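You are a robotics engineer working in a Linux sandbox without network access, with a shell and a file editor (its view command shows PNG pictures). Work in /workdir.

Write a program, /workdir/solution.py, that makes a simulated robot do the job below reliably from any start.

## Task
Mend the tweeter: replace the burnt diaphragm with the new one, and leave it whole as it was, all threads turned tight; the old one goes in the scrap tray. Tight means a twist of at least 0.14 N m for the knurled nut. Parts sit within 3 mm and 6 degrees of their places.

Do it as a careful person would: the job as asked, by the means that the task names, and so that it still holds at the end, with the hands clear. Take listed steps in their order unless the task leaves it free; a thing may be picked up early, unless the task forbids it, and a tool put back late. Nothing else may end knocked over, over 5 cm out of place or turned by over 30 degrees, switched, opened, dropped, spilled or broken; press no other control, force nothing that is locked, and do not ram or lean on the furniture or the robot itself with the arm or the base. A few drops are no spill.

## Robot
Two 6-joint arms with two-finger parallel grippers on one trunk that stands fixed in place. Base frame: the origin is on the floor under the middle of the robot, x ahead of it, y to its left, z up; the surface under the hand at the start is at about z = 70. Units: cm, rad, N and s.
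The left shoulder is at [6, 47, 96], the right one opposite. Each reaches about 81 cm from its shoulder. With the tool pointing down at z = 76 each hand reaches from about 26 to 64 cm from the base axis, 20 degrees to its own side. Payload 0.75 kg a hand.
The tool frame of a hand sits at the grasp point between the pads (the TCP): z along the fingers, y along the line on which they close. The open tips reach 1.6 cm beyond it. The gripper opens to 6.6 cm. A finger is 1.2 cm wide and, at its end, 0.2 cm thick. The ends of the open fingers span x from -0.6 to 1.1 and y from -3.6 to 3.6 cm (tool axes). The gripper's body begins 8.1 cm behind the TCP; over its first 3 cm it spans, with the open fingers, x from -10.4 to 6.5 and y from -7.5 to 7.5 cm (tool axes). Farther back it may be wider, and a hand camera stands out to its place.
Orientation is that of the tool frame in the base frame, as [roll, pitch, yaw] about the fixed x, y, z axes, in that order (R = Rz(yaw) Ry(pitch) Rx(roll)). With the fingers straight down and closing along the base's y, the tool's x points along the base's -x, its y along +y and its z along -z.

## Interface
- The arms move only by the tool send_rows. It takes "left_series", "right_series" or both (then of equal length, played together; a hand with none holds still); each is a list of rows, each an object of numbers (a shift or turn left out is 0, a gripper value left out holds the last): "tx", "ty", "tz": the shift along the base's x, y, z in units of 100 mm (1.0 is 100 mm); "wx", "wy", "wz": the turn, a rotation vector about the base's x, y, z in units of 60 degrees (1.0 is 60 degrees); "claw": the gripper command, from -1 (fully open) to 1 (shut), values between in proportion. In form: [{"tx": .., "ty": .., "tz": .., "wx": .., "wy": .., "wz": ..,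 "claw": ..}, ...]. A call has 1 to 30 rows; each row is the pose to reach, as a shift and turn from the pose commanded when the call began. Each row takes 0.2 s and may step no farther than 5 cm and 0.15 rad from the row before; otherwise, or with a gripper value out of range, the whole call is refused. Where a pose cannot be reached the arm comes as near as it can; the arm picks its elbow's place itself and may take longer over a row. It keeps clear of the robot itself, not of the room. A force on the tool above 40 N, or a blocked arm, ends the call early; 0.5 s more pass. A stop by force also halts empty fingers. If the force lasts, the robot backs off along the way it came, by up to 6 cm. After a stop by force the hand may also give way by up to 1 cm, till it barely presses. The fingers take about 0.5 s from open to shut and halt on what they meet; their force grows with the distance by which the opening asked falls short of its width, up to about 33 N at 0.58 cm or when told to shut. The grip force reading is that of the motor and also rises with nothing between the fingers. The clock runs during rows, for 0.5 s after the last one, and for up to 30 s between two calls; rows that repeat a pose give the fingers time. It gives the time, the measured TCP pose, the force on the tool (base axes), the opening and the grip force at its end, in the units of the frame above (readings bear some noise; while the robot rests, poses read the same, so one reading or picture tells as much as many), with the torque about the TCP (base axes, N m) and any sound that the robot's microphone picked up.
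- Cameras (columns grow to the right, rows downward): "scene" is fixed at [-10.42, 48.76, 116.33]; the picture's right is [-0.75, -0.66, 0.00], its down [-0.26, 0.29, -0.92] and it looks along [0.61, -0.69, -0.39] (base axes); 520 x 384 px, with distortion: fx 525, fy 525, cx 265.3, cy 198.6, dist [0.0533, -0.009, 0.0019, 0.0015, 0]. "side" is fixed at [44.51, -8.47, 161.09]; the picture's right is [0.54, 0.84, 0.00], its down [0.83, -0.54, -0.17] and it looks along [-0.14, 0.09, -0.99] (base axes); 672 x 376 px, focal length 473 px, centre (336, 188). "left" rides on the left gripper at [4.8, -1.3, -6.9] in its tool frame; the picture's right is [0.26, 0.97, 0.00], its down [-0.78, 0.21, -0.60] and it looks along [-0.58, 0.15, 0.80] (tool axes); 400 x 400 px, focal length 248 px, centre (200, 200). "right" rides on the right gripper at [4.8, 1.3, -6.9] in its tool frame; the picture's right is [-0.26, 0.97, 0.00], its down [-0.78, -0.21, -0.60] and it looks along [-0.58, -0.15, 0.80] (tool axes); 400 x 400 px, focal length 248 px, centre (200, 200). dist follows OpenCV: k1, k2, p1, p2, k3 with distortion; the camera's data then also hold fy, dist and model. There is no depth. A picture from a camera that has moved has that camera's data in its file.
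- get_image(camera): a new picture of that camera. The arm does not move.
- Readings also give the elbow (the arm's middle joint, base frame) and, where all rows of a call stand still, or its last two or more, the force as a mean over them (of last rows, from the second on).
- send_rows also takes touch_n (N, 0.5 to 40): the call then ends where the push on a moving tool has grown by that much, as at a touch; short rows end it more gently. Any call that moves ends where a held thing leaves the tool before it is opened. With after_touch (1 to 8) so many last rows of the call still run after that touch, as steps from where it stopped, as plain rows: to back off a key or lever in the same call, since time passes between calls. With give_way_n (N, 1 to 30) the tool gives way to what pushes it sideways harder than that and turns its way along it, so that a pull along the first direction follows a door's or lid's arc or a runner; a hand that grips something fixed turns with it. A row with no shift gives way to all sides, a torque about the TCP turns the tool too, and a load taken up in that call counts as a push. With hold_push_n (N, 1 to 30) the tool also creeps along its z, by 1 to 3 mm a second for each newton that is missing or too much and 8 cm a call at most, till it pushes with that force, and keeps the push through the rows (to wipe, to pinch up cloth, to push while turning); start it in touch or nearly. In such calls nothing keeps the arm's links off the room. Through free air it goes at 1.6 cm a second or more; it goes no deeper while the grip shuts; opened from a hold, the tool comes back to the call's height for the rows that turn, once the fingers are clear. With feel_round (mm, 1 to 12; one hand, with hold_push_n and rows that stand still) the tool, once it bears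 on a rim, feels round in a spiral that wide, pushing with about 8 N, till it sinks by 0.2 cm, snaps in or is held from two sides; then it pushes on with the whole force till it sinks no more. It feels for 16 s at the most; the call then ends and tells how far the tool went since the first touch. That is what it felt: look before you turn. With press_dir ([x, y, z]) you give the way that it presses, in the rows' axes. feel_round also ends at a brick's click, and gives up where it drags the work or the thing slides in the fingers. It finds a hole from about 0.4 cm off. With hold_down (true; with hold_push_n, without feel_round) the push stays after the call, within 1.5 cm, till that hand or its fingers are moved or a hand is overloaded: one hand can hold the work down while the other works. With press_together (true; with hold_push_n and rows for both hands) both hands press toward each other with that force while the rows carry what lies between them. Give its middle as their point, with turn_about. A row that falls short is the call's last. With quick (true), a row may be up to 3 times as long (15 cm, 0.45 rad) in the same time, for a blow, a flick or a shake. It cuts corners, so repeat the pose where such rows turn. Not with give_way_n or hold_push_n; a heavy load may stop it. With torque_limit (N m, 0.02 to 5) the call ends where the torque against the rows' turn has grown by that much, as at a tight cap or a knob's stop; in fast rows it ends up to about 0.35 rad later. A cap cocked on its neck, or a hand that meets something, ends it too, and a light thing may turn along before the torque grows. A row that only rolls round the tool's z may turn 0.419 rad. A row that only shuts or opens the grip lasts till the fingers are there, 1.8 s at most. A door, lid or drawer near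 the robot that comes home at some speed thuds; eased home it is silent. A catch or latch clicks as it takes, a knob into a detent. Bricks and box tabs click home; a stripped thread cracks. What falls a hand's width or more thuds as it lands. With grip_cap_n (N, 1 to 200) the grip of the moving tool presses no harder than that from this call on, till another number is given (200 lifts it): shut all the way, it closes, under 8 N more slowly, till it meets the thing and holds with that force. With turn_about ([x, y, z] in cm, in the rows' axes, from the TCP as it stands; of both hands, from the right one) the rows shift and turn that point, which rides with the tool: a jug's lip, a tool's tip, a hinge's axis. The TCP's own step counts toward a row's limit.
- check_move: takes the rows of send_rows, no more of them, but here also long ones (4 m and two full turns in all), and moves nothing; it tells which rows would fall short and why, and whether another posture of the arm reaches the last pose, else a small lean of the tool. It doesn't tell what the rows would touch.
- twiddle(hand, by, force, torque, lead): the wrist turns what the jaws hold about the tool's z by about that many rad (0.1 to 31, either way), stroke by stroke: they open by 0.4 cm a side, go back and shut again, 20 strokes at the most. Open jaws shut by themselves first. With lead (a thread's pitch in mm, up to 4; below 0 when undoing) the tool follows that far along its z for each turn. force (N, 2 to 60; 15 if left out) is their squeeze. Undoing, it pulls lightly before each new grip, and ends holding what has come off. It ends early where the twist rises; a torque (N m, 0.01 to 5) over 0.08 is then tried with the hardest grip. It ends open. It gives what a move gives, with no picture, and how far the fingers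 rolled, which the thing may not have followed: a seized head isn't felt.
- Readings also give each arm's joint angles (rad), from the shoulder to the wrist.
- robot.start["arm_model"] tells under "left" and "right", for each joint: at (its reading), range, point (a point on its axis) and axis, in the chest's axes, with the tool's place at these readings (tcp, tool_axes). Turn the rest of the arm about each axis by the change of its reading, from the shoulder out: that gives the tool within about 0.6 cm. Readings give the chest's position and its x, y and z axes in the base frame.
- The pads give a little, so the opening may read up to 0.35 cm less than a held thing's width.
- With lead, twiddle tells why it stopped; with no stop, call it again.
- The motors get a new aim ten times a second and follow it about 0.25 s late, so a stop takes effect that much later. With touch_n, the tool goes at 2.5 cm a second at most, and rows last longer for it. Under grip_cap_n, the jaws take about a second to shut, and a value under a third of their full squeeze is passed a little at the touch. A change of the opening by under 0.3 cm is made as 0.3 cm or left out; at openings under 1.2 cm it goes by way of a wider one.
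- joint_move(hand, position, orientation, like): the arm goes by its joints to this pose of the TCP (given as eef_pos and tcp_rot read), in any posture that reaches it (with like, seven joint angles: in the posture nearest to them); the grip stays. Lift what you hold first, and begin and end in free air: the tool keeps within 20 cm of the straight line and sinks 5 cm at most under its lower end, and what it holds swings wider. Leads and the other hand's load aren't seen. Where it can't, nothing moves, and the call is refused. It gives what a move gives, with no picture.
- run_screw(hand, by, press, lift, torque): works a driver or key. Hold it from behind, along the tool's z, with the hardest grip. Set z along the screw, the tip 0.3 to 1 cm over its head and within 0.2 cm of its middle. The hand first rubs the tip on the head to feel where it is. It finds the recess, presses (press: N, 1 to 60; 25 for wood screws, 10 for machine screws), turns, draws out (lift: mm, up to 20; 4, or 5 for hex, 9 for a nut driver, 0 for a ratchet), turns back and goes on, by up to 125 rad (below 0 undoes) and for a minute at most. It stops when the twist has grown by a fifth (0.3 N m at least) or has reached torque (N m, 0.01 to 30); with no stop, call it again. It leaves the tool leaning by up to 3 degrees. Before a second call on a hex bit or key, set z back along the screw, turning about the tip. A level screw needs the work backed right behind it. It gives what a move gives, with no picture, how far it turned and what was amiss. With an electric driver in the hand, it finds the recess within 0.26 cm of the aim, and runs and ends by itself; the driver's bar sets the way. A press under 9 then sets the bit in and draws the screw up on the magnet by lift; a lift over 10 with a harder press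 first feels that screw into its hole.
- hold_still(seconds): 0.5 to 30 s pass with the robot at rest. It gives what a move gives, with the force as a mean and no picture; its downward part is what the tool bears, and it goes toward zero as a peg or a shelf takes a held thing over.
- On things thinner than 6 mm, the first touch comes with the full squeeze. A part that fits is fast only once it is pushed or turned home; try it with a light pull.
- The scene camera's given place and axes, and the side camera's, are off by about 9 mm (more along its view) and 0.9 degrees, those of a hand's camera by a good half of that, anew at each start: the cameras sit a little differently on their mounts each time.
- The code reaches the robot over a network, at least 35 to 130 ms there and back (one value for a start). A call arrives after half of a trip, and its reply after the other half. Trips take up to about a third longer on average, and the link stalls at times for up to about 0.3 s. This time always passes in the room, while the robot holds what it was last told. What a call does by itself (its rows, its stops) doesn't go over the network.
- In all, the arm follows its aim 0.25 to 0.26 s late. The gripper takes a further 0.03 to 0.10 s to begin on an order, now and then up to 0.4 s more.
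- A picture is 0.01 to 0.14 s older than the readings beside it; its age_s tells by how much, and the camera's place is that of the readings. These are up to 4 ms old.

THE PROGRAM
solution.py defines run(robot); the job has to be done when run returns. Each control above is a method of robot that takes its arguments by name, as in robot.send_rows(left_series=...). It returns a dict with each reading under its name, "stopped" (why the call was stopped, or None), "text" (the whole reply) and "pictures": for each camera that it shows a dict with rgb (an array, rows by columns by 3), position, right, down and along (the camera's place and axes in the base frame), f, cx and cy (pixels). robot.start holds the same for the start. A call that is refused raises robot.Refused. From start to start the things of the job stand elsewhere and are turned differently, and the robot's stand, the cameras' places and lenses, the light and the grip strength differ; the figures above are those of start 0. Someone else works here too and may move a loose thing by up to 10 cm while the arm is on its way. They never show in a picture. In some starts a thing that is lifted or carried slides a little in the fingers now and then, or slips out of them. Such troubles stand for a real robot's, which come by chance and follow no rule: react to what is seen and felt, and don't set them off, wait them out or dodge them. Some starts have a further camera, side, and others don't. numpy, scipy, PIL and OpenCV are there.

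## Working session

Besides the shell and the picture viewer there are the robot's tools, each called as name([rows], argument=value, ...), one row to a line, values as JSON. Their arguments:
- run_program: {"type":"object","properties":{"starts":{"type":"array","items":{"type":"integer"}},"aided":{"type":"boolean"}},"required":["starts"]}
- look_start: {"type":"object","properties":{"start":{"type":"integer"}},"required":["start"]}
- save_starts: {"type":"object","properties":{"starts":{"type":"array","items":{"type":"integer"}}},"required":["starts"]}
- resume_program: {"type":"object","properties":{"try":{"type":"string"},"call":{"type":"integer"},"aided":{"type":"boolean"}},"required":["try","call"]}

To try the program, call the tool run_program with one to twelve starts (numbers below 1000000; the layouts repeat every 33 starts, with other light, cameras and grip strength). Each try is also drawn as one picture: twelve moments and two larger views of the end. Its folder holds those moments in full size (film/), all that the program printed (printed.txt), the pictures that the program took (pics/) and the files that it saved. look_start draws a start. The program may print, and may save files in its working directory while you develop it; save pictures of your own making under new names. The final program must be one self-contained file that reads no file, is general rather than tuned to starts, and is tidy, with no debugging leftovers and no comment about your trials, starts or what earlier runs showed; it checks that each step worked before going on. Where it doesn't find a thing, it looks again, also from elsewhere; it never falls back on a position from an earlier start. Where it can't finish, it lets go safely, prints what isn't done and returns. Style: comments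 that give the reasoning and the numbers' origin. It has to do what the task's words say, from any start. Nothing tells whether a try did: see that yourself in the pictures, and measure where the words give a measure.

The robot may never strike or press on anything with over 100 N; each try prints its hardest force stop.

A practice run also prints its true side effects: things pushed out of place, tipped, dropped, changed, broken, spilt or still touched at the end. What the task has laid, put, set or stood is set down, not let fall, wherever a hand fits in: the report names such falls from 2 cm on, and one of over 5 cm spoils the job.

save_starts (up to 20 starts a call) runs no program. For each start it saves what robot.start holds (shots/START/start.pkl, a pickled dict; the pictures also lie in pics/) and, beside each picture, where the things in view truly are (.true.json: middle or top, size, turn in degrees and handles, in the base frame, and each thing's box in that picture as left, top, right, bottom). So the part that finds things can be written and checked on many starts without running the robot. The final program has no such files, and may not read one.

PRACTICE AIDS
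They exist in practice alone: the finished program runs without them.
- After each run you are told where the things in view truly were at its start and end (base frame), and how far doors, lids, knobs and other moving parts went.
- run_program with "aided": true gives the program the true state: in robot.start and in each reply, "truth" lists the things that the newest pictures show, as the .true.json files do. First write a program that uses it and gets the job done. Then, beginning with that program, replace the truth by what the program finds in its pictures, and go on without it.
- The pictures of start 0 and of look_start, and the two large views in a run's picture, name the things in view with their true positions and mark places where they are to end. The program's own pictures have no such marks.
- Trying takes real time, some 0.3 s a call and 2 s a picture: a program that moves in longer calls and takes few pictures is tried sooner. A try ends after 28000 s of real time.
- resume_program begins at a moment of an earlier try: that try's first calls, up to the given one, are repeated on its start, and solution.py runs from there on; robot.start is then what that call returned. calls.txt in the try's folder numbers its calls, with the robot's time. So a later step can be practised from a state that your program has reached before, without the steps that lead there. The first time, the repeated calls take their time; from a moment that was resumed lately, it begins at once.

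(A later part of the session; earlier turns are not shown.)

```bash
cd /workdir; cat src/f_job.py
```

```text
# ---------------------------------------------------------------- the job

BOARD_Z = 71.2         # the board lies on a table at about 70; the pictures refine this
NUT_FREE = 0.45        # cm that a nut climbs, in about six turns, before it comes off
CARRY_HEIGHT = 3.7     # clears the tray, the tallest thing that may have been moved into the way
SHUT = 0.0
TIGHT = 0.14           # N m, from the task


class Job:
    def __init__(self, robot):
        self.arms = [Arm(robot, "right"), Arm(robot, "left")]
        self.room = Room()
        self.working = None

    # ---- seeing

    def look(self, arm):
        picture = arm.picture()
        # From low down and far aside the magnet shows only as a corner, which misleads.
        x, y, z = arm.tool()[:3, 3]
        picture.magnet = arm.see_magnet(picture, self.room.solids(magnet=False)) if np.hypot(x, y) < z + 2 else None
        return picture

    def hidden(self, arm, picture, skip, height):
        solids = [apply(inv(picture.camera), solid) for solid in self.room.solids(skip, height)]
        return picture.mask(arm.own_solids() + solids)

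    def measure(self, arm, picture, thing, expected, doubt, changes=(), span=0.0, shown=0.3, met=0.7):
        """Fits a thing at an expected pose, or else within span of that pose with one of these
        changes, and gives its pose in the room. None unless so large a share of its outline
        is shown, and so large a share of that is met."""
        kind = thing.kind
        prior = inv(picture.camera) @ expected
        if prior[2, 3] < 3:
            return None
        inside = self.room.lying_at(thing, *expected[:2, 3], 0.0)[1] != ASIDE
        hidden = self.hidden(arm, picture, [thing] + [self.room.tray] * inside, expected[2, 3] + kind.height)
        fits = [picture.fit(kind.edges, prior, doubt, hidden, None, (5, 4, 3, 2, 2))]
        for change in changes if fits[0].share < 0.85 else ():
            start = picture.search(kind.edges, [prior @ change], hidden, 2 * int(span * picture.f / prior[2, 3] / 2 + 1))
            fits.append(picture.fit(kind.edges, prior @ change, doubt, hidden, start, (6, 4, 3, 2, 2)))
        fit = max(fits, key=lambda fit: fit.share * fit.count)
        if fit.share < met or fit.count < shown * len(kind.edges(inv(prior)[:3, 3])):
            return None
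        return picture.camera @ fit.pose

    def measure_lying(self, arm, picture, thing, expected, **shares):
        """The height is measured too, since the arm knows its own only to some 3 mm away
        from the magnet."""
        doubt = spread((0.01, 0.01, 0.002 if thing.kind.round else 0.2), (1, 1, 0.2))
        turns = [flat(0, 0, 0, yaw) for yaw in ((0,) if thing.kind.round else (0, 0.12, -0.12))]
        T = self.measure(arm, picture, thing, expected, doubt, turns, 1.2, **shares)
        return None if T is None else flat(*T[:3, 3], yaw_of(T))

    def see_lying(self, arm, picture, thing, **shares):
        """Measures a thing that lies about where it was last seen."""
        T = self.measure_lying(arm, picture, thing, thing.pose, **shares)
        if T is None:
            raise Lost(thing, "is not where it was")
        thing.rest = T

    def held_by(self, arm):
        return [thing for thing in self.room.things if thing.arm is arm]

    def feel_held(self, thing):
        if thing.arm.width < thing.width / 2:
            raise Lost(thing, "has slipped out of the fingers")

    def see_held(self, thing):
        """Measures how a thing sits in the fingers. They centre it; it may slide between them
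        and swing about the line on which they close."""
        arm = thing.arm
        self.feel_held(thing)
        picture = self.look(arm)
        R = np.kron(np.eye(2), thing.grip[:3, :3])
        doubt = R.T @ spread((0.01, 0.05, 0.002 if thing.kind.round else 0.03), (0.3, 0.06, 0.15)) @ R
        slides = [flat(0, 0, z) for z in (0, -0.3, -0.6, -0.9, 0.4)]
        T = self.measure(arm, picture, thing, picture.camera @ inv(arm.mount()) @ thing.grip, doubt, slides, 0.8)
        if T is not None:
            thing.grip = arm.mount() @ inv(picture.camera) @ T
        return T is not None

    # ---- searching

    def overview(self, arm):
        return self.view(arm, (-3, 8 * arm.sign, 0), 32, -0.25 * arm.sign)

    def locate(self, arm):
        """Finds the tweeter from high above the table. Till then the room's frame is the base's."""
        self.take_turn(arm)
        for x, y, yaw in ((29, 6, -0.25), (34, 0, -0.25), (27, 14, 0.0), (36, 12, 0.2), (26, -4, -0.5)):
            at = (x, y * arm.sign, BOARD_Z + 28)
            arm.move(turned(downward(at, yaw * arm.sign), (0, -0.17, 0), at), speed=3.5, claw=claw_for(FULL_WIDTH))
            picture = arm.picture()
            top = TopView(picture, picture.mask(arm.own_solids()), (20, 58), (-28, 28), BOARD_Z + 2)
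            state, covariance = arm.state.copy(), arm.covariance.copy()
            for spot in top.spots((PLATE_HALF, PLATE_HALF), 1.0, like_tweeter, top.seen):
                for turn_by in (0.0, 0.2, -0.2):
                    arm.state[6:10] = *-turn(UP * turn_by) @ (*spot[:2], BOARD_Z), turn_by
                    fit = arm.see_magnet(picture, self.room.solids(magnet=False))
                    if fit is not None and fit.share > 0.85:
                        break
                    arm.state, arm.covariance = state.copy(), covariance.copy()
                else:
                    continue
                # A drawing in the leaflet could pass in one picture, but not in two.
                if self.overview(arm).magnet is not None:
                    return
                arm.state, arm.covariance = state, covariance
                break
        raise Trouble("the tweeter can't be found")

    def spots(self, arm, picture, thing):
        """The poses and places where a picture shows a thing's colour and outline."""
        kind, room = thing.kind, self.room
        # Brass and the tray are much the same colour; any other part may be seen in the tray.
        skip = [thing] if kind is NUT else [thing, room.tray]
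        top = TopView(picture, self.hidden(arm, picture, skip, 0.0), (BOARD_FRONT - 6, LEAFLET_FOOT),
                      (-BOARD_SIDE - 6, BOARD_SIDE + 6), kind.height)
        spots = top.spots(kind.half, kind.corner, kind.colours[0], ground(top.grid) == 0)
        # Its two ends look alike: take it to have turned as little as may be.
        before = yaw_of(thing.last)
        return [room.lying_at(thing, x, y, before + wrap(yaw - before, np.pi)) for x, y, yaw in spots]

    def pick_out(self, arm, picture, thing):
        """Takes the first spot in a picture whose edges are the thing's too. True if there is one."""
        for guess, place in self.spots(arm, picture, thing):
            T = self.measure_lying(arm, picture, thing, guess, shown=0.65, met=0.75)
            if T is not None:
                thing.lies(T, place)
                return True
        return False

    def see_from_above(self, thing):
        point = thing.pose[:3, 3]
        arm = self.nearest_arm(point)
        self.see_lying(arm, self.view(arm, point, 16, 0.0), thing)

    def nearest_arm(self, point):
        return max(self.arms, key=lambda arm: arm.slack(downward(point, 0)))

    def sight(self, arm, picture, thing):
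        room, seen = self.room, inv(picture.camera)
        # Brass can't be told from brass, nor from the tray.
        alike = [apply(seen @ other.pose, other.kind.hull) for other in room.known([thing])
                 if thing.kind is NUT and other.kind in (NUT, TRAY)]
        return Sight(picture, picture.mask(arm.own_solids() + alike),
                     picture.mask([apply(seen, solid) for solid in room.solids([thing])]), thing.kind.colours)

    def likely_pose(self, sights, thing, near):
        """The pose in which a thing fits these sights near a point, and how surely."""
        T, sure = match(sights, thing.kind, near)
        inner = apply(T, UP * thing.kind.height / 2 + 0.5 * thing.kind.foot)
        return T, sure if self.room.gap(inner, self.arms[0].origin(), [thing], close=True) > -0.25 else -1

    def examine(self, thing, point):
        """Looks at a point from all round, for a thing that may lie there any way up."""
        arm = self.nearest_arm(point)
        views = [(13, yaw * arm.sign, 0.75) for yaw in (1.4, 0.5, -0.5, -1.4)] + [(14, 0.0)]
        pictures = [self.view(arm, point, *view) for view in views]
        T, sure = self.likely_pose([self.sight(arm, picture, thing) for picture in pictures], thing, point)
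        if sure < 0.35:
            return False
        # Its two ends look alike: take it to have turned as little as may be.
        T = T @ flat(0, 0, 0, np.pi * (T[:3, 1] @ thing.last[:3, 1] < 0))
        level, place = self.room.lying_at(thing, *T[:2, 3], yaw_of(T))
        if np.abs((apply(T, thing.kind.foot) - apply(level, thing.kind.foot))[:, 2]).max() < 0.45:
            level = self.measure_lying(arm, pictures[-1], thing, level)
            if level is not None:
                thing.lies(level, place)
                return True
        thing.lies(T, ASKEW)
        if thing.kind is not NUT and self.room.gap(apply(T, thing.kind.foot), arm.origin(), [thing]) > 0.3:
            self.room.taken.append(T[:2, 3])    # it lies on something that isn't known to be there
        return True

    def look_on_studs(self, thing):
        arm = self.nearest_arm(thing.seat[:3, 3])
        picture = self.view(arm, thing.seat[:3, 3], 10, 0.0)
        for rise in (0.0, NUT_FREE):
            T = self.measure(arm, picture, thing, raised(thing.seat, rise), spread(0.02, (0.1, 0.1, 0.15)), met=0.75)
            if T is not None:
                thing.lies(flat(*T[:3, 3], yaw_of(T)), STUDS)
                return True
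        return False

    def look_in_tray(self, nut):
        """A nut in the tray stands out by its edges alone."""
        floor = raised(self.room.tray.pose, TRAY_FLOOR)
        arm = self.nearest_arm(floor[:3, 3])
        picture = self.view(arm, floor[:3, 3], 14, 0.0)
        starts = [flat(x, y) for x in (-2.2, 2.2) for y in (-2.7, 2.7)]
        T = self.measure(arm, picture, nut, floor, spread(0.01, (2, 2, 0.1)), starts, 2.2, shown=0.65, met=0.8)
        if T is not None:
            nut.lies(flat(*T[:3, 3]), ASKEW)
        return T is not None

    def find(self, thing):
        """Searches for a thing: where it was last, from high up, and then all over the board.
        One that has fallen may lie any way up, so one picture isn't trusted for it."""
        last = thing.last[:3, 3]
        if thing.seat is not None and last[2] > STEEL_TOP / 2 and np.hypot(*last[:2]) < 2 * MAGNET_RADIUS:
            if self.look_on_studs(thing):
                return
        points = [(x, y, 0) for x in (-9, 1) for y in (-20, -10, 0, 10, 20) if (x, y) != (1, 0)]
        points.sort(key=lambda point: np.linalg.norm(point - last))
        first = [((np.clip(last[0], BOARD_FRONT, 2), last[1], 0), 20, 0.0)]
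        first += [((-3, 8 * sign, 0), 32, -0.25 * sign) for sign in ((1, -1) if last[1] > 0 else (-1, 1))]
        for views in [first] + [[(point, 14, yaw) for point in points] for yaw in (0.0, 0.6)]:
            sights = []
            for point, height, yaw in views:
                arm = self.nearest_arm(point)
                picture = self.view(arm, point, height, yaw)
                if not thing.fell and self.pick_out(arm, picture, thing):
                    return
                sights.append(self.sight(arm, picture, thing))
            if thing is not self.room.tray:
                guesses = [self.likely_pose(sights, thing, point) for point in blobs(sights, thing.kind.half[1], 4)]
                for T, sure in sorted(guesses, key=lambda guess: -guess[1])[:2]:
                    if sure > 0.15 and self.examine(thing, apply(T, UP * thing.kind.height / 2)):
                        return
            if thing.kind is NUT and self.look_in_tray(thing):
                return
        raise Trouble(f"the {thing.name} can't be found")

    def survey(self):
        """Learns each arm's errors from views of the magnet, and finds the tray and the new part."""
        self.arms[1].reset_command(self.home(self.arms[1]))
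        for arm in self.arms:
            self.locate(arm)
            views = ((14, 0.0), (8, 1.2 * arm.sign), (8, -0.9 * arm.sign))
            if not any([self.view(arm, (0, 0, 4), *view).magnet for view in views]):
                raise Trouble("the tweeter doesn't look from near as it did from above")
            picture = self.overview(arm)
            if not arm.knows_mount():
                raise Trouble(f"the {arm.side} camera doesn't show its fingers clearly")
            for thing in (self.room.tray, self.room.new):
                if thing.pose is None:
                    self.pick_out(arm, picture, thing)

    # ---- moving

    def home(self, arm):
        return downward((30, 30 * arm.sign, BOARD_Z + 26), 0)

    def take_turn(self, arm):
        """Only one hand is over the board at a time. A stop of either arm changes the
        commanded pose of both, so the one that has waited gets its own anew."""
        if arm is self.working:
            return
        if self.working is not None:
            self.travel(self.working, self.working.base() @ self.home(self.working))
        if arm is not None:
            arm.reset_command(self.home(arm))
        self.working = arm

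    def back_off(self):
        """Lifts the working hand straight up from among things that may have shifted."""
        arm = self.working
        if arm is not None and arm.tool()[2, 3] < STUD_TOP + 3:
            arm.move(raised(arm.tool(), 3), speed=0.8)

    def outline(self, arm, width=0.0):
        """Points on a hand and on what it holds, in the tool's frame."""
        held = [apply(thing.grip, np.r_[thing.kind.foot, thing.kind.hull[::3]]) for thing in self.held_by(arm)]
        return np.vstack([finger_points(max(arm.width, width)), body_points(5)] + held)

    def travel(self, arm, goal, width=None):
        """Goes to a pose by the lowest way that clears everything; an empty hand may set its opening."""
        start, goal = arm.tool(), arm.within_reach(goal)
        held = self.held_by(arm)
        width = None if held else width
        points = self.outline(arm, width or 0)
        floor = CARRY_HEIGHT - 0.3 if np.linalg.norm((goal - start)[:2, 3]) > 3 else -np.inf
        for height in np.arange(min(start[2, 3], goal[2, 3], 31), 32, 0.5):
            first, last = (arm.within_reach(raised(T, max(height - T[2, 3], 0))) for T in (start, goal))
            way = np.array([apply(T, points) for T in arm.sweep(first, last)])
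            if way[..., 2].min() > floor and self.room.gap(way, arm.origin()).min() > 0.8:
                break
        goals = [T for T, other in ((first, start), (last, goal)) if T[2, 3] - other[2, 3] > 0.2] + [goal]
        arm.move(*goals, speed=1.5 if held else 3.5, claw=None if width is None else claw_for(width))
< truncated lines 284-402 >
...ve @ inv(thing.grip), side=0.3, height=0.5, yaw=0.05, tries=6)
        if self.lower(thing, target, 0.5, 0.6):
            arm.land(target @ inv(thing.grip))
        self.feel_held(thing)
        if thing.pose[2, 3] > target[2, 3] + 0.4:
            self.see_held(thing)
        # The lowest thing that could lie in the way is 0.9 cm high.
        if thing.pose[2, 3] < target[2, 3] + 0.7:
            return self.release(thing, flat(*thing.pose[:2, 3], target[2, 3], yaw_of(thing.pose)), place)
        if place == IN_TRAY:
            raise Lost(self.room.tray, "is not under the hand")
        print(f"Something lies where the {thing.name} was to go.")
        self.room.taken.append(target[:2, 3])
        self.back_off()

    def aim_at_studs(self, thing, above):
        """Brings a held part's holes over the studs. The holes leave 1 mm of play."""
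        arm = thing.arm
        for side in (0.15, 0.06, 0.06):
            seen = self.see_held(thing)
            arm.settle(above @ inv(thing.grip), thing.grip[:3, 3], side, 0.25,
                       1 if thing.kind.round else 0.012, landing=STUD_TOP, tries=10)
        miss = arm.miss(above @ inv(thing.grip), thing.grip[:3, 3], STUD_TOP)
        return seen and np.linalg.norm(miss[3:5]) < 0.12

    def sink_onto_studs(self, thing, target):
        """Lowers a part from just over the studs as far as it goes; True if that is its seat,
        or for a nut the thread's start."""
        stop = raised(target, NUT_FREE if thing.kind is NUT else 0)
        for _ in range(3):
            before = thing.pose[2, 3]
            thing.arm.sink(before - STUD_TOP + 0.55, thing.grip[:3, 3])
            if thing.pose[2, 3] < STUD_TOP - 0.3 or thing.pose[2, 3] > before - 0.06:
                break

        def is_on(height):
            return (self.see_held(thing) and thing.pose[2, 3] < height and tilt_of(thing.pose) < 0.12
                    and np.linalg.norm((thing.pose - stop)[:2, 3]) < 0.3)

        return is_on(STUD_TOP - 0.15) and self.lower(thing, stop, -0.25, 0.25) and is_on(stop[2, 3] + 0.2)

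    def onto_studs(self, thing, target):
        """Threads a held part onto the studs; one that lands on a stud's end is lifted and
        aimed again. False if it needs a new grip."""
        arm = thing.arm
        above = raised(target, STUD_TOP + 0.45 - target[2, 3])
        self.carry(thing, raised(above, 0.5))
        for _ in range(5):
            if self.aim_at_studs(thing, above) and self.sink_onto_studs(thing, target):
                return True
            arm.move(raised(above, 0.3) @ inv(thing.grip), speed=0.4, free=False)
            if tilt_of(thing.kind.grasps[thing.grasp] @ thing.grip) > 0.15:
                break
        return False

    # ---- things that lie badly

    def drag(self, thing):
        """Draws a thing that leaves no room for the fingers into the open, by a light press on it."""
        arm, tool, shift = self.room.plan_drag(self.arms, thing)
        self.take_turn(arm)
        self.travel(arm, raised(tool, 2.5), FULL_WIDTH)
        self.look(arm)
        arm.rest(SHUT)
        arm.settle(raised(tool, 0.8), side=0.2, height=0.3, yaw=0.1, tries=6)
        arm.land(tool)
        arm.move(shifted(raised(arm.tool(), -0.4), shift), speed=0.3, free=False)
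        thing.lies(shifted(thing.pose, shift), ASKEW)
        raise Lost(thing, "has been drawn into the open")

    def right(self, thing):
        """Takes a thing that lies askew and lays it on a free spot, as near to level as the hand
        can lean. It is then looked at anew: a nut that lay upside down needs more turns."""
        plan = self.room.plan_pick(self.arms, thing)
        if plan is None:
            return self.drag(thing)
        arm, tool, width = plan
        target = self.room.plan_righting(arm, thing, inv(tool) @ thing.pose, width)
        rise = apply(thing.pose, thing.kind.hull)[:, 2].max() + 1.5 - apply(tool, (0, 0, TIP))[2]
        above = shifted(tool, rise / way_out(tool)[2] * way_out(tool))
        self.take_turn(arm)
        self.travel(arm, above, width + PLAY + 0.3)
        self.look(arm)
        for goal in (above, tool):
            arm.move(goal, speed=0.6)
            arm.settle(goal, side=0.2, height=0.15, yaw=0.06, tries=6)
        self.grip(arm, thing, width, 0.7)
        thing.held(arm, 0)
        arm.move(raised(arm.tool(), 1.2), speed=0.4, free=False)
        self.carry(thing, raised(target, CARRY_HEIGHT))
        arm.settle(raised(target, CARRY_HEIGHT) @ inv(thing.grip), side=0.4, height=0.5, yaw=0.1, tries=4)
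        if self.lower(thing, target, 0.5, 0.6):
            arm.land(target @ inv(thing.grip))
        arm.rest(width + PLAY + 0.3)
        thing.lies(thing.pose, ASKEW)
        arm.move(shifted(arm.tool(), 2.0 * way_out(arm.tool())), speed=0.4)
        raise Lost(thing, "lay askew and has been laid down anew")

    # ---- the nuts

    def regrip(self, arm, nut, angle, climbed):
        """Opens, rolls the wrist back for a stroke and grips a nut anew. The arm's command is
        left alone while it is near enough, for the joints creep after each new one."""
        arm.roll((angle, nut.kind.opening))
        tips = nut.seat[:3, 3] + UP * (0.5 + 0.8 * climbed)
        for _ in range(4):
            miss = tips - apply(arm.tool(), (0, 0, TIP))
            if abs(miss[2]) < 0.33 and np.linalg.norm(miss[:2]) < 0.25:
                break
            arm.settle(downward(tips + UP * TIP, yaw_of(arm.tool())), side=0.14, height=0.22, yaw=1, tries=8)
            arm.rest()
        arm.roll((angle, SHUT))
        self.feel_nut(arm, nut)

    def feel_nut(self, arm, nut):
        if abs(arm.width - nut.kind.width) > 0.4:
            arm.rest(nut.kind.opening)
            raise Lost(nut, "is not between the fingers")

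    def unscrew(self, arm, nut):
        """Turns a nut off its thread; a light pull after each late stroke tells when."""
        arm.rest()
        for stroke in range(16):
            climbed = min(0.07 * stroke, NUT_FREE)
            self.regrip(arm, nut, STROKE, climbed)
            arm.roll((-STROKE, SHUT))
            self.feel_nut(arm, nut)
            if stroke >= 6:
                before = arm.tool()
                arm.move(raised(before, 0.5), free=False)
                risen = arm.tool()[2, 3] - before[2, 3]
                if risen > 0.25:
                    nut.rest = raised(nut.seat, NUT_FREE + risen)
                    return
                arm.rest()
        raise Trouble(f"the {nut.name} doesn't come off")

    def screw_down(self, arm, nut):
        """Starts a nut that is held against its thread and runs it down till the twist rises."""
        nut.lies(nut.seat, STUDS)
        for stroke in range(24):
            if stroke:
                self.regrip(arm, nut, -STROKE, max(NUT_FREE - 0.07 * stroke, 0))
            # The first stroke may be too short to catch the thread; by the 11th it has missed.
            pressed = stroke in (1, 11, 12)
            if pressed:
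                arm.move(raised(arm.tool(), -0.2), free=False)
            # The stop comes 0.25 s late, so the strokes slow down where the seat is due.
            ran = arm.roll((STROKE, SHUT), pace=0.41 if stroke < 6 else 0.25, torque_limit=0.1)
            if pressed or not stroke or not ran:
                arm.rest(nut.kind.opening)
            if not ran and stroke >= 5:
                return self.leave_nut(arm, nut)
        raise Trouble(f"the {nut.name} doesn't run down")

    def leave_nut(self, arm, nut):
        arm.move(raised(arm.tool(), 2.0))
        self.see_lying(arm, self.look(arm), nut)

    def twist_nut(self, arm, nut):
        """Turns a nut on in small steps with one grip, and gives the twist that it stood.
        One reading scatters by 0.04 N m, so this is the best mean of three in a row."""
        angle = min(arm.rolled(), STROKE - 1.2)
        self.regrip(arm, nut, angle, 0.0)
        start, twists, best = arm.tool(), [0.0, 0.0], 0.0
        for step in range(1, 15):
            if not arm.roll((angle + 0.08 * step, SHUT)):
                break
            twists.append(arm.twist_felt())
            best = max(best, np.mean(twists[-3:]))
            # Fingers that slip on the knurl walk off it sideways.
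            if best > 2 * TIGHT or np.linalg.norm((arm.tool() - start)[:2, 3]) > 0.2:
                break
        arm.rest(nut.kind.opening)
        return best

    def tighten(self, nut):
        """Turns a seated nut on with up to three grips, and gives the twist that it stood."""
        for _ in range(4):
            self.bring(nut, STUDS)
            arm, grasp = self.room.plan(self.arms, nut, STUDS)[:2]
            try:
                self.approach(arm, nut, NUT.grasps[grasp])
                for _ in range(3):
                    best = self.twist_nut(arm, nut)
                    if best > TIGHT + 0.09:
                        break
                    if best < 0.08:
                        # It was stopped short of its seat.
                        self.regrip(arm, nut, -STROKE, 0.0)
                        arm.roll((STROKE, SHUT), pace=0.25, torque_limit=0.1)
                        arm.rest(nut.kind.opening)
                self.leave_nut(arm, nut)
                return best
            except Lost as news:
                self.recover(news)
        return 0.0

    def tighten_both(self):
        """Tightens the nuts by turns, since each presses the stack away from under the other.
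        The wrist's own friction makes up to 0.05 N m of a reading, so that much over TIGHT
        is needed; a wider margin is tried for first."""
        for nut in self.room.nuts:
            self.tighten(nut)
        for margin in (0.09, 0.07, 0.05, 0.05):
            twists = [self.tighten(nut) for nut in self.room.nuts]
            if min(twists) > TIGHT + margin:
                return
        raise Trouble(f"the nuts stood only {twists[0]:.2f} and {twists[1]:.2f} N m")

    # ---- the steps

    def advance(self, thing, place):
        """Takes the next step in bringing a thing to a place."""
        if thing.place == ASIDE and not self.can_take(thing):
            return self.right(thing)
        arm, grasp, target, at = self.room.plan(self.arms, thing, place)
        if thing.place != HELD:
            if at == IN_TRAY:
                self.see_from_above(self.room.tray)
            if not self.approach(arm, thing, thing.kind.grasps[grasp]):
                return
            if thing.kind is NUT and thing.place == place == STUDS:
                self.grip(arm, thing, thing.kind.width)
                self.screw_down(arm, thing)
            else:
                self.take(arm, thing, grasp)
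            return
        self.take_turn(arm)
        if at == STUDS:
            if not self.onto_studs(thing, target):
                self.bring(thing, ASIDE)
            elif thing.kind is NUT:
                self.screw_down(arm, thing)
            else:
                self.release(thing, target, STUDS)
        else:
            self.set_down(thing, target, at)
            if at == IN_TRAY:
                self.see_from_above(self.room.tray)

    def recover(self, news):
        print(f"Looking again: {news}.")
        self.back_off()
        for thing in self.room.things:
            # An empty hand sees more.
            if thing.place == HELD and thing is not news.thing:
                try:
                    self.bring(thing, ASIDE)
                except Trouble as trouble:
                    print(f"Searching with a full hand: {trouble}.")
        news.thing.lose()

    def can_take(self, thing):
        return any(np.isfinite(self.room.strain(arm, thing, [thing.pose], thing.place)).any() for arm in self.arms)

    def bring(self, thing, place):
        """Brings a thing to a place, and finds again whatever is lost on the way."""
        for _ in range(20):
            try:
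                for each in self.room.things:
                    if each.pose is None:
                        self.find(each)
                    if each.place == ASKEW:
                        self.right(each)
                if self.room.is_at(thing, place) and not (place == IN_TRAY and thing.fell and self.can_take(thing)):
                    return
                self.advance(thing, place)
            except Lost as news:
                self.recover(news)
        raise Trouble(f"the {thing.name} couldn't be brought {place}")

    def check_scrap(self):
        """Someone may have moved the tray or the old part since it was put there."""
        for thing in (self.room.tray, self.room.burnt):
            try:
                self.see_from_above(thing)
            except Lost as news:
                self.recover(news)
                self.find(thing)
        self.bring(self.room.burnt, IN_TRAY)

    def steps(self):
        """The job's steps in their order, each with its name."""
        room = self.room

        def step(name, thing, place):
            return name, lambda: self.bring(thing, place)

        return ([("find the parts", self.survey)]
                + [step(f"take off the {nut.name}", nut, ASIDE) for nut in room.nuts]
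                + [step("take off the cover", room.cover, ASIDE),
                   step("scrap the burnt diaphragm", room.burnt, IN_TRAY),
                   step("fit the new diaphragm", room.new, STUDS),
                   step("fit the cover", room.cover, STUDS)]
                + [step(f"run down the {nut.name}", nut, STUDS) for nut in room.nuts]
                + [("tighten the nuts", self.tighten_both), ("check the scrap tray", self.check_scrap)])

    def let_go(self):
        """Sets down whatever is held, on a free spot or else right below, and opens."""
        arm = self.working
        if arm is not None and not self.held_by(arm):
            arm.rest(max(arm.width, NUT.opening))
        self.back_off()
        for thing in self.room.things:
            if thing.place == HELD:
                arm = thing.arm
                try:
                    _, _, spot, _ = self.room.plan(self.arms, thing, ASIDE)
                    self.set_down(thing, spot, ASIDE)
                except (Trouble, Lost) as news:
                    print(f"While letting go: {news}.")
                if thing.place == HELD:
                    self.lower(thing, flat(*thing.pose[:2, 3], 0, yaw_of(thing.pose)), 0.0, 0.6)
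                    arm.rest(thing.kind.opening)
                    thing.lies(thing.pose, ASIDE)
                    self.back_off()


def run(robot):
    job = Job(robot)
    steps = job.steps()
    try:
        while steps:
            steps[0][1]()
            del steps[0]
        print("The tweeter is mended, its nuts are tight and the burnt diaphragm is in the scrap tray.")
    except (Trouble, Lost, robot.Refused) as trouble:
        print(f"Stopped: {trouble}. Not done: {', '.join(name for name, _ in steps)}.")
        job.let_go()
    job.take_turn(None)
```

```bash
cd /workdir; sed -n 283,404p src/f_job.py; cat src/dev.py
```

```text
        arm.move(*goals, speed=1.5 if held else 3.5, claw=None if width is None else claw_for(width))
        for thing in held:
            self.feel_held(thing)

    def carry(self, thing, target):
        """Carries a thing to a pose, low over the board wherever there is room, so that it
        takes no harm if it slips."""
        arm = thing.arm
        goal, points = arm.within_reach(target @ inv(thing.grip)), self.outline(arm)
        way = [raised(T, CARRY_HEIGHT - lowest(T, points)) for T in arm.sweep(arm.tool(), goal)]
        free = self.room.gap(np.array([apply(T, points) for T in way]), arm.origin()) > 0.85
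        for k in range(1, len(way) - 1):
            if free[k] and free[k - 1] != free[k + 1]:
                self.travel(arm, way[k])
        self.travel(arm, goal)

    def view(self, arm, point, height, yaw, slant=0.27):
        """Looks at a point from a height above it. The fingers leave the upper half of the
        picture free, whose middle looks ahead at the usual slant."""
        self.take_turn(arm)
        point = np.array(point, float)
        T = arm.within_reach(downward(point + UP * height, yaw) @ pose((slant * (height + 6.9) - 4.8, 0, 0)), point)
        while self.room.gap(apply(T, self.outline(arm, FULL_WIDTH)), arm.origin()) < 0.9:
            T = raised(T, 1.0)
        self.travel(arm, T, FULL_WIDTH)
        return self.look(arm)

    # ---- taking things

    def approach(self, arm, thing, grasp):
        """Brings the open fingers round a thing, looking on the way. False if it has moved so
        far, or the hand stays so far off, that the grasp must be planned anew."""
        self.take_turn(arm)
        planned = thing.pose
        top = STUD_TOP - planned[2, 3] if thing.place == STUDS else thing.kind.top
        clear = top + 0.9 - thing.kind.hold
        for _ in range(3):
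            aimed = thing.pose
            self.travel(arm, raised(aimed @ grasp, clear), thing.kind.opening)
            picture = self.look(arm)
            if thing.place == STUDS:
                break
            self.see_lying(arm, picture, thing)
            if np.abs(untwist(inv(planned) @ thing.pose) * [0, 0, 5, 1, 1, 0]).max() > 1.0:
                return False
            if np.linalg.norm((thing.pose - aimed)[:2, 3]) < 0.4:
                break
        goal = thing.pose @ grasp
        arm.settle(raised(goal, clear), side=0.2, height=0.4, yaw=0.05)
        arm.move(goal, speed=0.8)
        arm.settle(goal, side=0.15, height=0.15, yaw=0.04)
        picture = self.look(arm)
        if thing.place != STUDS:
            self.see_lying(arm, picture, thing)
        goal = thing.pose @ grasp
        arm.settle(goal, side=0.08 if thing.kind.round else 0.15, height=0.15, yaw=0.04)
        if np.linalg.norm(apply(goal, (0, 0, TIP)) - apply(arm.tool(), (0, 0, TIP))) < 0.4:
            return True
        thing.failed.append(arm.side)
        self.back_off()
        return False

    def grip(self, arm, thing, width, play=0.35):
        """Shuts the fingers on a thing; its width reads 1.5 mm short as the pads give."""
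        arm.rest(SHUT)
        if abs(arm.width - width + 0.15) > play:
            arm.rest(width + PLAY)
            thing.failed.append(arm.side)
            raise Lost(thing, "is not between the fingers")

    def take(self, arm, thing, grasp):
        """Grips a thing, or unscrews it, and lifts it straight up till it is clear."""
        on_studs = thing.place == STUDS
        if thing.kind is NUT and on_studs:
            self.unscrew(arm, thing)
        else:
            self.grip(arm, thing, thing.kind.width)
        if on_studs:
            for each in self.arms:
                each.doubt_magnet()
        if thing.kind is NUT:
            # A nut is round, so its frame may be taken to have turned with the hand.
            thing.rest = flat(*thing.rest[:3, 3], yaw_of(arm.tool() @ inv(NUT.grasps[grasp])))
        clear = STUD_TOP + 0.8 - thing.pose[2, 3] if on_studs else 1.2
        thing.held(arm, grasp)
        arm.move(raised(arm.tool(), clear), speed=0.4, free=False)
        self.see_held(thing)

    # ---- leaving things

    def lower(self, thing, target, end, speed):
        """Lowers what is held to a height over a pose by steps, so that whatever it meets gets
        only a light push. False if it is held up on the way."""
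        for _ in range(8):
            before = thing.pose[2, 3] - target[2, 3]
            aim = before - 1.0 if before > end + 1.3 else end
            thing.arm.move(raised(target, aim) @ inv(thing.grip), speed=speed, free=False)
            self.feel_held(thing)
            if aim == end:
                return True
            if thing.pose[2, 3] - target[2, 3] > before - 0.3:
                break
        return False

    def release(self, thing, T, place):
        """Lets go, rises clear of the thing and sees that it lies as meant."""
        arm = thing.arm
        arm.rest(thing.kind.opening)
        thing.lies(T, place)
        clear = STUD_TOP + 0.9 - T[2, 3] if place == STUDS else 3.0 if place == IN_TRAY else thing.kind.top + 0.8
        arm.move(raised(arm.tool(), clear), speed=0.8)
        self.see_lying(arm, self.look(arm), thing)

    def set_down(self, thing, target, place):
        """Sets a thing down on the board or in the tray, unless something is in the way."""
        arm = thing.arm
        above = raised(target, CARRY_HEIGHT)
        self.carry(thing, above)
        self.see_held(thing)
        arm.settle(above @ inv(thing.grip), side=0.3, height=0.5, yaw=0.05, tries=6)
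        if self.lower(thing, target, 0.5, 0.6):
            arm.land(target @ inv(thing.grip))

# ---- development wrapper
import pickle, time, os, base64, copy, traceback
np.set_printoptions(precision=2,suppress=True,linewidth=200)
DEV=dict(pics=[],calls=[],n=0,truth={},checkpoints={})
import builtins
LOG=open('log.txt','w') if __name__!='__main__' else None
def print(*a):
    builtins.print(*a,file=LOG,flush=True)
    if not str(a[0]).startswith((' ','#','=','fingers')): builtins.print(*a)
class Proxy:
    def __init__(s,r): s.r=r; s.start=r.start; s.note(r.start); s.Refused=r.Refused
    def note(s,o):
        seen={}
        for t in o.get('truth') or []:
            if 'centre' in t: seen.setdefault(t['name'],[]).append(t)
        DEV['truth'].update(seen); DEV['time']=o.get('time') or DEV.get('time'); DEV['fresh']=set(seen)
    def __getattr__(s,name):
        f=getattr(s.r,name)
        def g(**k):
            o=f(**k); DEV['n']+=1; s.note(o)
            if name!='get_image':
                if o.get('stopped'): print(f'   #{DEV["n"]} t={o["time"]} STOPPED',o['stopped'][:150])
                snd=[l for l in o['text'].split('\n') if 'sound' in l.lower() or 'hear' in l.lower() or 'microph' in l.lower()]
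                if snd: print(f'   #{DEV["n"]} t={o["time"]} SOUND',snd)
            return o
        return g
def true_pose(thing,near=None):
    T=DEV['truth']; n={'cover':'black back cover'}.get(thing.name,'knurled nut' if 'nut' in thing.name else thing.name)
    if n not in T or 'driver magnet' not in T: return None
    m=T['driver magnet'][0]; M=flat(*m['centre'][:2],71.2,np.radians(m['yaw']+90))
    c=[(inv(M)@flat(*t['centre'][:2],t['centre'][2]-t['size'][2]/2,np.radians(t['yaw']+90)),t['tilt']) for t in T[n]]
    return min(c,key=lambda x:np.linalg.norm((x[0]-near)[:3,3])) if near is not None else c[0]
def fmt(T): return f"{T[:3,3]} y{np.degrees(yaw_of(T)):.1f} t{np.degrees(tilt_of(T)):.1f}"
def versus(thing,T):
    t=true_pose(thing,T)
    return '' if t is None else f" true {t[0][:3,3]} y{np.degrees(yaw_of(t[0])):.0f} t{t[1]}"
def rd(A):
    r=A.reply; s=A.side
    return f"tool {A.tool()[:3,3]} w{A.width} g{r[s+'_grip_force']} F{r[s+'_wrist_force']} M{r[s+'_wrist_torque']} lag{np.round(1000*(A.aim-A.q)).astype(int)}"
def near_nut(A):
    t=true_pose(DEV['job'].room.nuts[0],A.tool())
    return '' if t is None else f"nut {t[0][:3,3]} y{np.degrees(yaw_of(t[0])):.0f} t{t[1]}"+('' if 'knurled nut' in DEV['fresh'] else ' stale')
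def hd(): return f"#{DEV['n']} t={DEV['time']}"
def patch(cls,name):
    def deco(f):
        old=getattr(cls,name,None); setattr(cls,name,lambda s,*a,**k:f(old,s,*a,**k))
    return deco
@patch(Arm,'picture')
def _(old,s):
    p=old(s); p.fits=[]; p.id=len(DEV['pics'])
    DEV['pics'].append(dict(rgb=p.rgb,side=s.side,q=s.q.copy(),state=s.state.copy(),cov=s.covariance.copy(),width=s.width,camera=p.camera.copy(),mount=s.mount(),fits=p.fits,t=s.reply['time'],call=DEV['n'],truth=copy.deepcopy(DEV['truth']),
        things=[(t.name,t.place,None if t.pose is None else t.pose.copy()) for t in DEV['job'].room.things],f=p.f,centre=p.centre))
    return p
@patch(Picture,'fit')
def _(old,s,model,prior,cov,hidden=None,*a,**k):
    f=old(s,model,prior,cov,hidden,*a,**k)
    if hasattr(s,'fits'): s.fits.append(dict(name=getattr(model,'__name__','?'),T=f.pose,prior=prior,cov=cov,share=f.share,count=f.count,px=s.trace(model,f.pose,hidden)[0].astype(np.float32)))
    return f
@patch(Arm,'play')
def _(old,s,aims,claw=None,**k):
    r=old(s,aims,claw,**k)
    DEV['calls'].append(dict(side=s.side,t=s.reply['time'],q=s.q.copy(),aim=s.aim.copy(),tool=s.tool(),width=s.width,n=len(aims),learned=s.learned.copy(),call=DEV['n']))
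    return r
@patch(Arm,'roll')
def _(old,s,*a,**k):
    r=old(s,*a,**k); print(f'   {hd()} roll {s.rolled():.3f}',rd(s),near_nut(s)); return r
@patch(Arm,'reset_command')
def _(old,s,*a,**k):
    b=s.tool(); r=old(s,*a,**k); print(f'   {hd()} reset moved {(s.tool()-b)[:3,3]}',rd(s)); return r
@patch(Arm,'sink')
def _(old,s,*a,**k):
    r=old(s,*a,**k); print(f'   {hd()} sink {a[0]:.2f}',rd(s)); return r
@patch(Arm,'move')
def _(old,s,*a,**k):
    r=old(s,*a,**k)
    if not k.get('free',True): print(f'   {hd()} push to {a[-1][:3,3]}',rd(s))
    return r
@patch(Arm,'rest')
def _(old,s,w=None,**k):
    r=old(s,w,**k)
    if w==0: print(f'   {hd()} shut',rd(s))
    return r
@patch(Arm,'see_magnet')
def _(old,s,picture,solids):
    c=s.camera(); f=old(s,picture,solids)
    if f is None:
        if picture.fits: print(f'   {hd()} pic {picture.id} {s.side[0]} magnet not seen',[(round(x["share"],2),x['count']) for x in picture.fits if x['name']=='magnet_edges'])
    else:
        d=picture.camera@inv(c); DEV['pics'][picture.id]['camera']=picture.camera.copy()
        print(f'   {hd()} pic {picture.id} {s.side[0]} magnet {f.share:.2f}/{f.count} innov mm',np.round(10*(apply(d,s.tool()[:3,3])-s.tool()[:3,3]),1),'deg',np.round(np.degrees(turn_vector(d[:3,:3])),1))
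    return f
@patch(Arm,'settle')
def _(old,s,goal,point=(0,0,TIP),*a,**k):
    n=DEV['n']; r=old(s,goal,point,*a,**k); point=np.array(point,float); m=s.miss(s.within_reach(goal,apply(goal,point)),point,k.get('landing'))
    if DEV['n']>n: print(f'   {hd()} settle {r} calls {DEV["n"]-n} miss mm',np.round(10*m[3:],1),'deg',np.round(np.degrees(m[:3]),1))
    return r
@patch(Job,'measure')
def _(old,s,arm,picture,thing,expected,*a,**k):
    n=len(picture.fits); T=old(s,arm,picture,thing,expected,*a,**k)
    print(f'   {hd()} pic {picture.id} {thing.name} ({thing.place})',' '.join(f"{x['share']:.2f}/{x['count']}" for x in picture.fits[n:]),'NOT SEEN at '+fmt(expected) if T is None else fmt(T)+f' d{(T-expected)[:3,3]}',versus(thing,expected))
    return T
@patch(Room,'plan')
def _(old,s,arms,thing,place):
    r=old(s,arms,thing,place); print(f' {hd()} PLAN {thing.name} {place}: {r[0].side} grasp yaw {np.degrees(yaw_of(thing.pose@thing.kind.grasps[r[1]])):.0f} lean {180-np.degrees(tilt_of(thing.kind.grasps[r[1]])):.0f} -> {fmt(r[2])} {r[3]}'); return r
def checkpoint(job,k):
    rb=job.arms[0].robot
    for a in job.arms: a.robot=None; a.reply={x:y for x,y in a.reply.items() if x!='pictures'}
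    def plain(o): return {x:y for x,y in o.__dict__.items() if x not in('chain','kind','arm')}
    DEV['checkpoints'][k]=copy.deepcopy(dict(k=k,n=DEV['n'],truth=DEV['truth'],arms=[plain(a) for a in job.arms],things=[plain(t) for t in job.room.things],working=job.working and job.arms.index(job.working),
        extra={x:y for x,y in job.__dict__.items() if x not in('robot','arms','room','working')},start={x:y for x,y in rb.start.items() if x!='pictures'}))
    for a in job.arms: a.robot=rb
    print(f'=== checkpoint {k} at call {DEV["n"]} t={DEV["time"]}')
def restore(robot):
    c=pickle.loads(base64.b64decode(RESUME)); robot.start=c['start']; job=Job(robot); DEV['n']=c['n']; DEV['truth']={**c['truth'],**DEV['truth']}
    for a,d in zip(job.arms,c['arms']): a.__dict__.update(d); a.robot=robot
    for t,d in zip(job.room.things,c['things']): t.__dict__.update(d)
    job.__dict__.update(c['extra']); job.working=None if c['working'] is None else job.arms[c['working']]
    return job,c['k']
```

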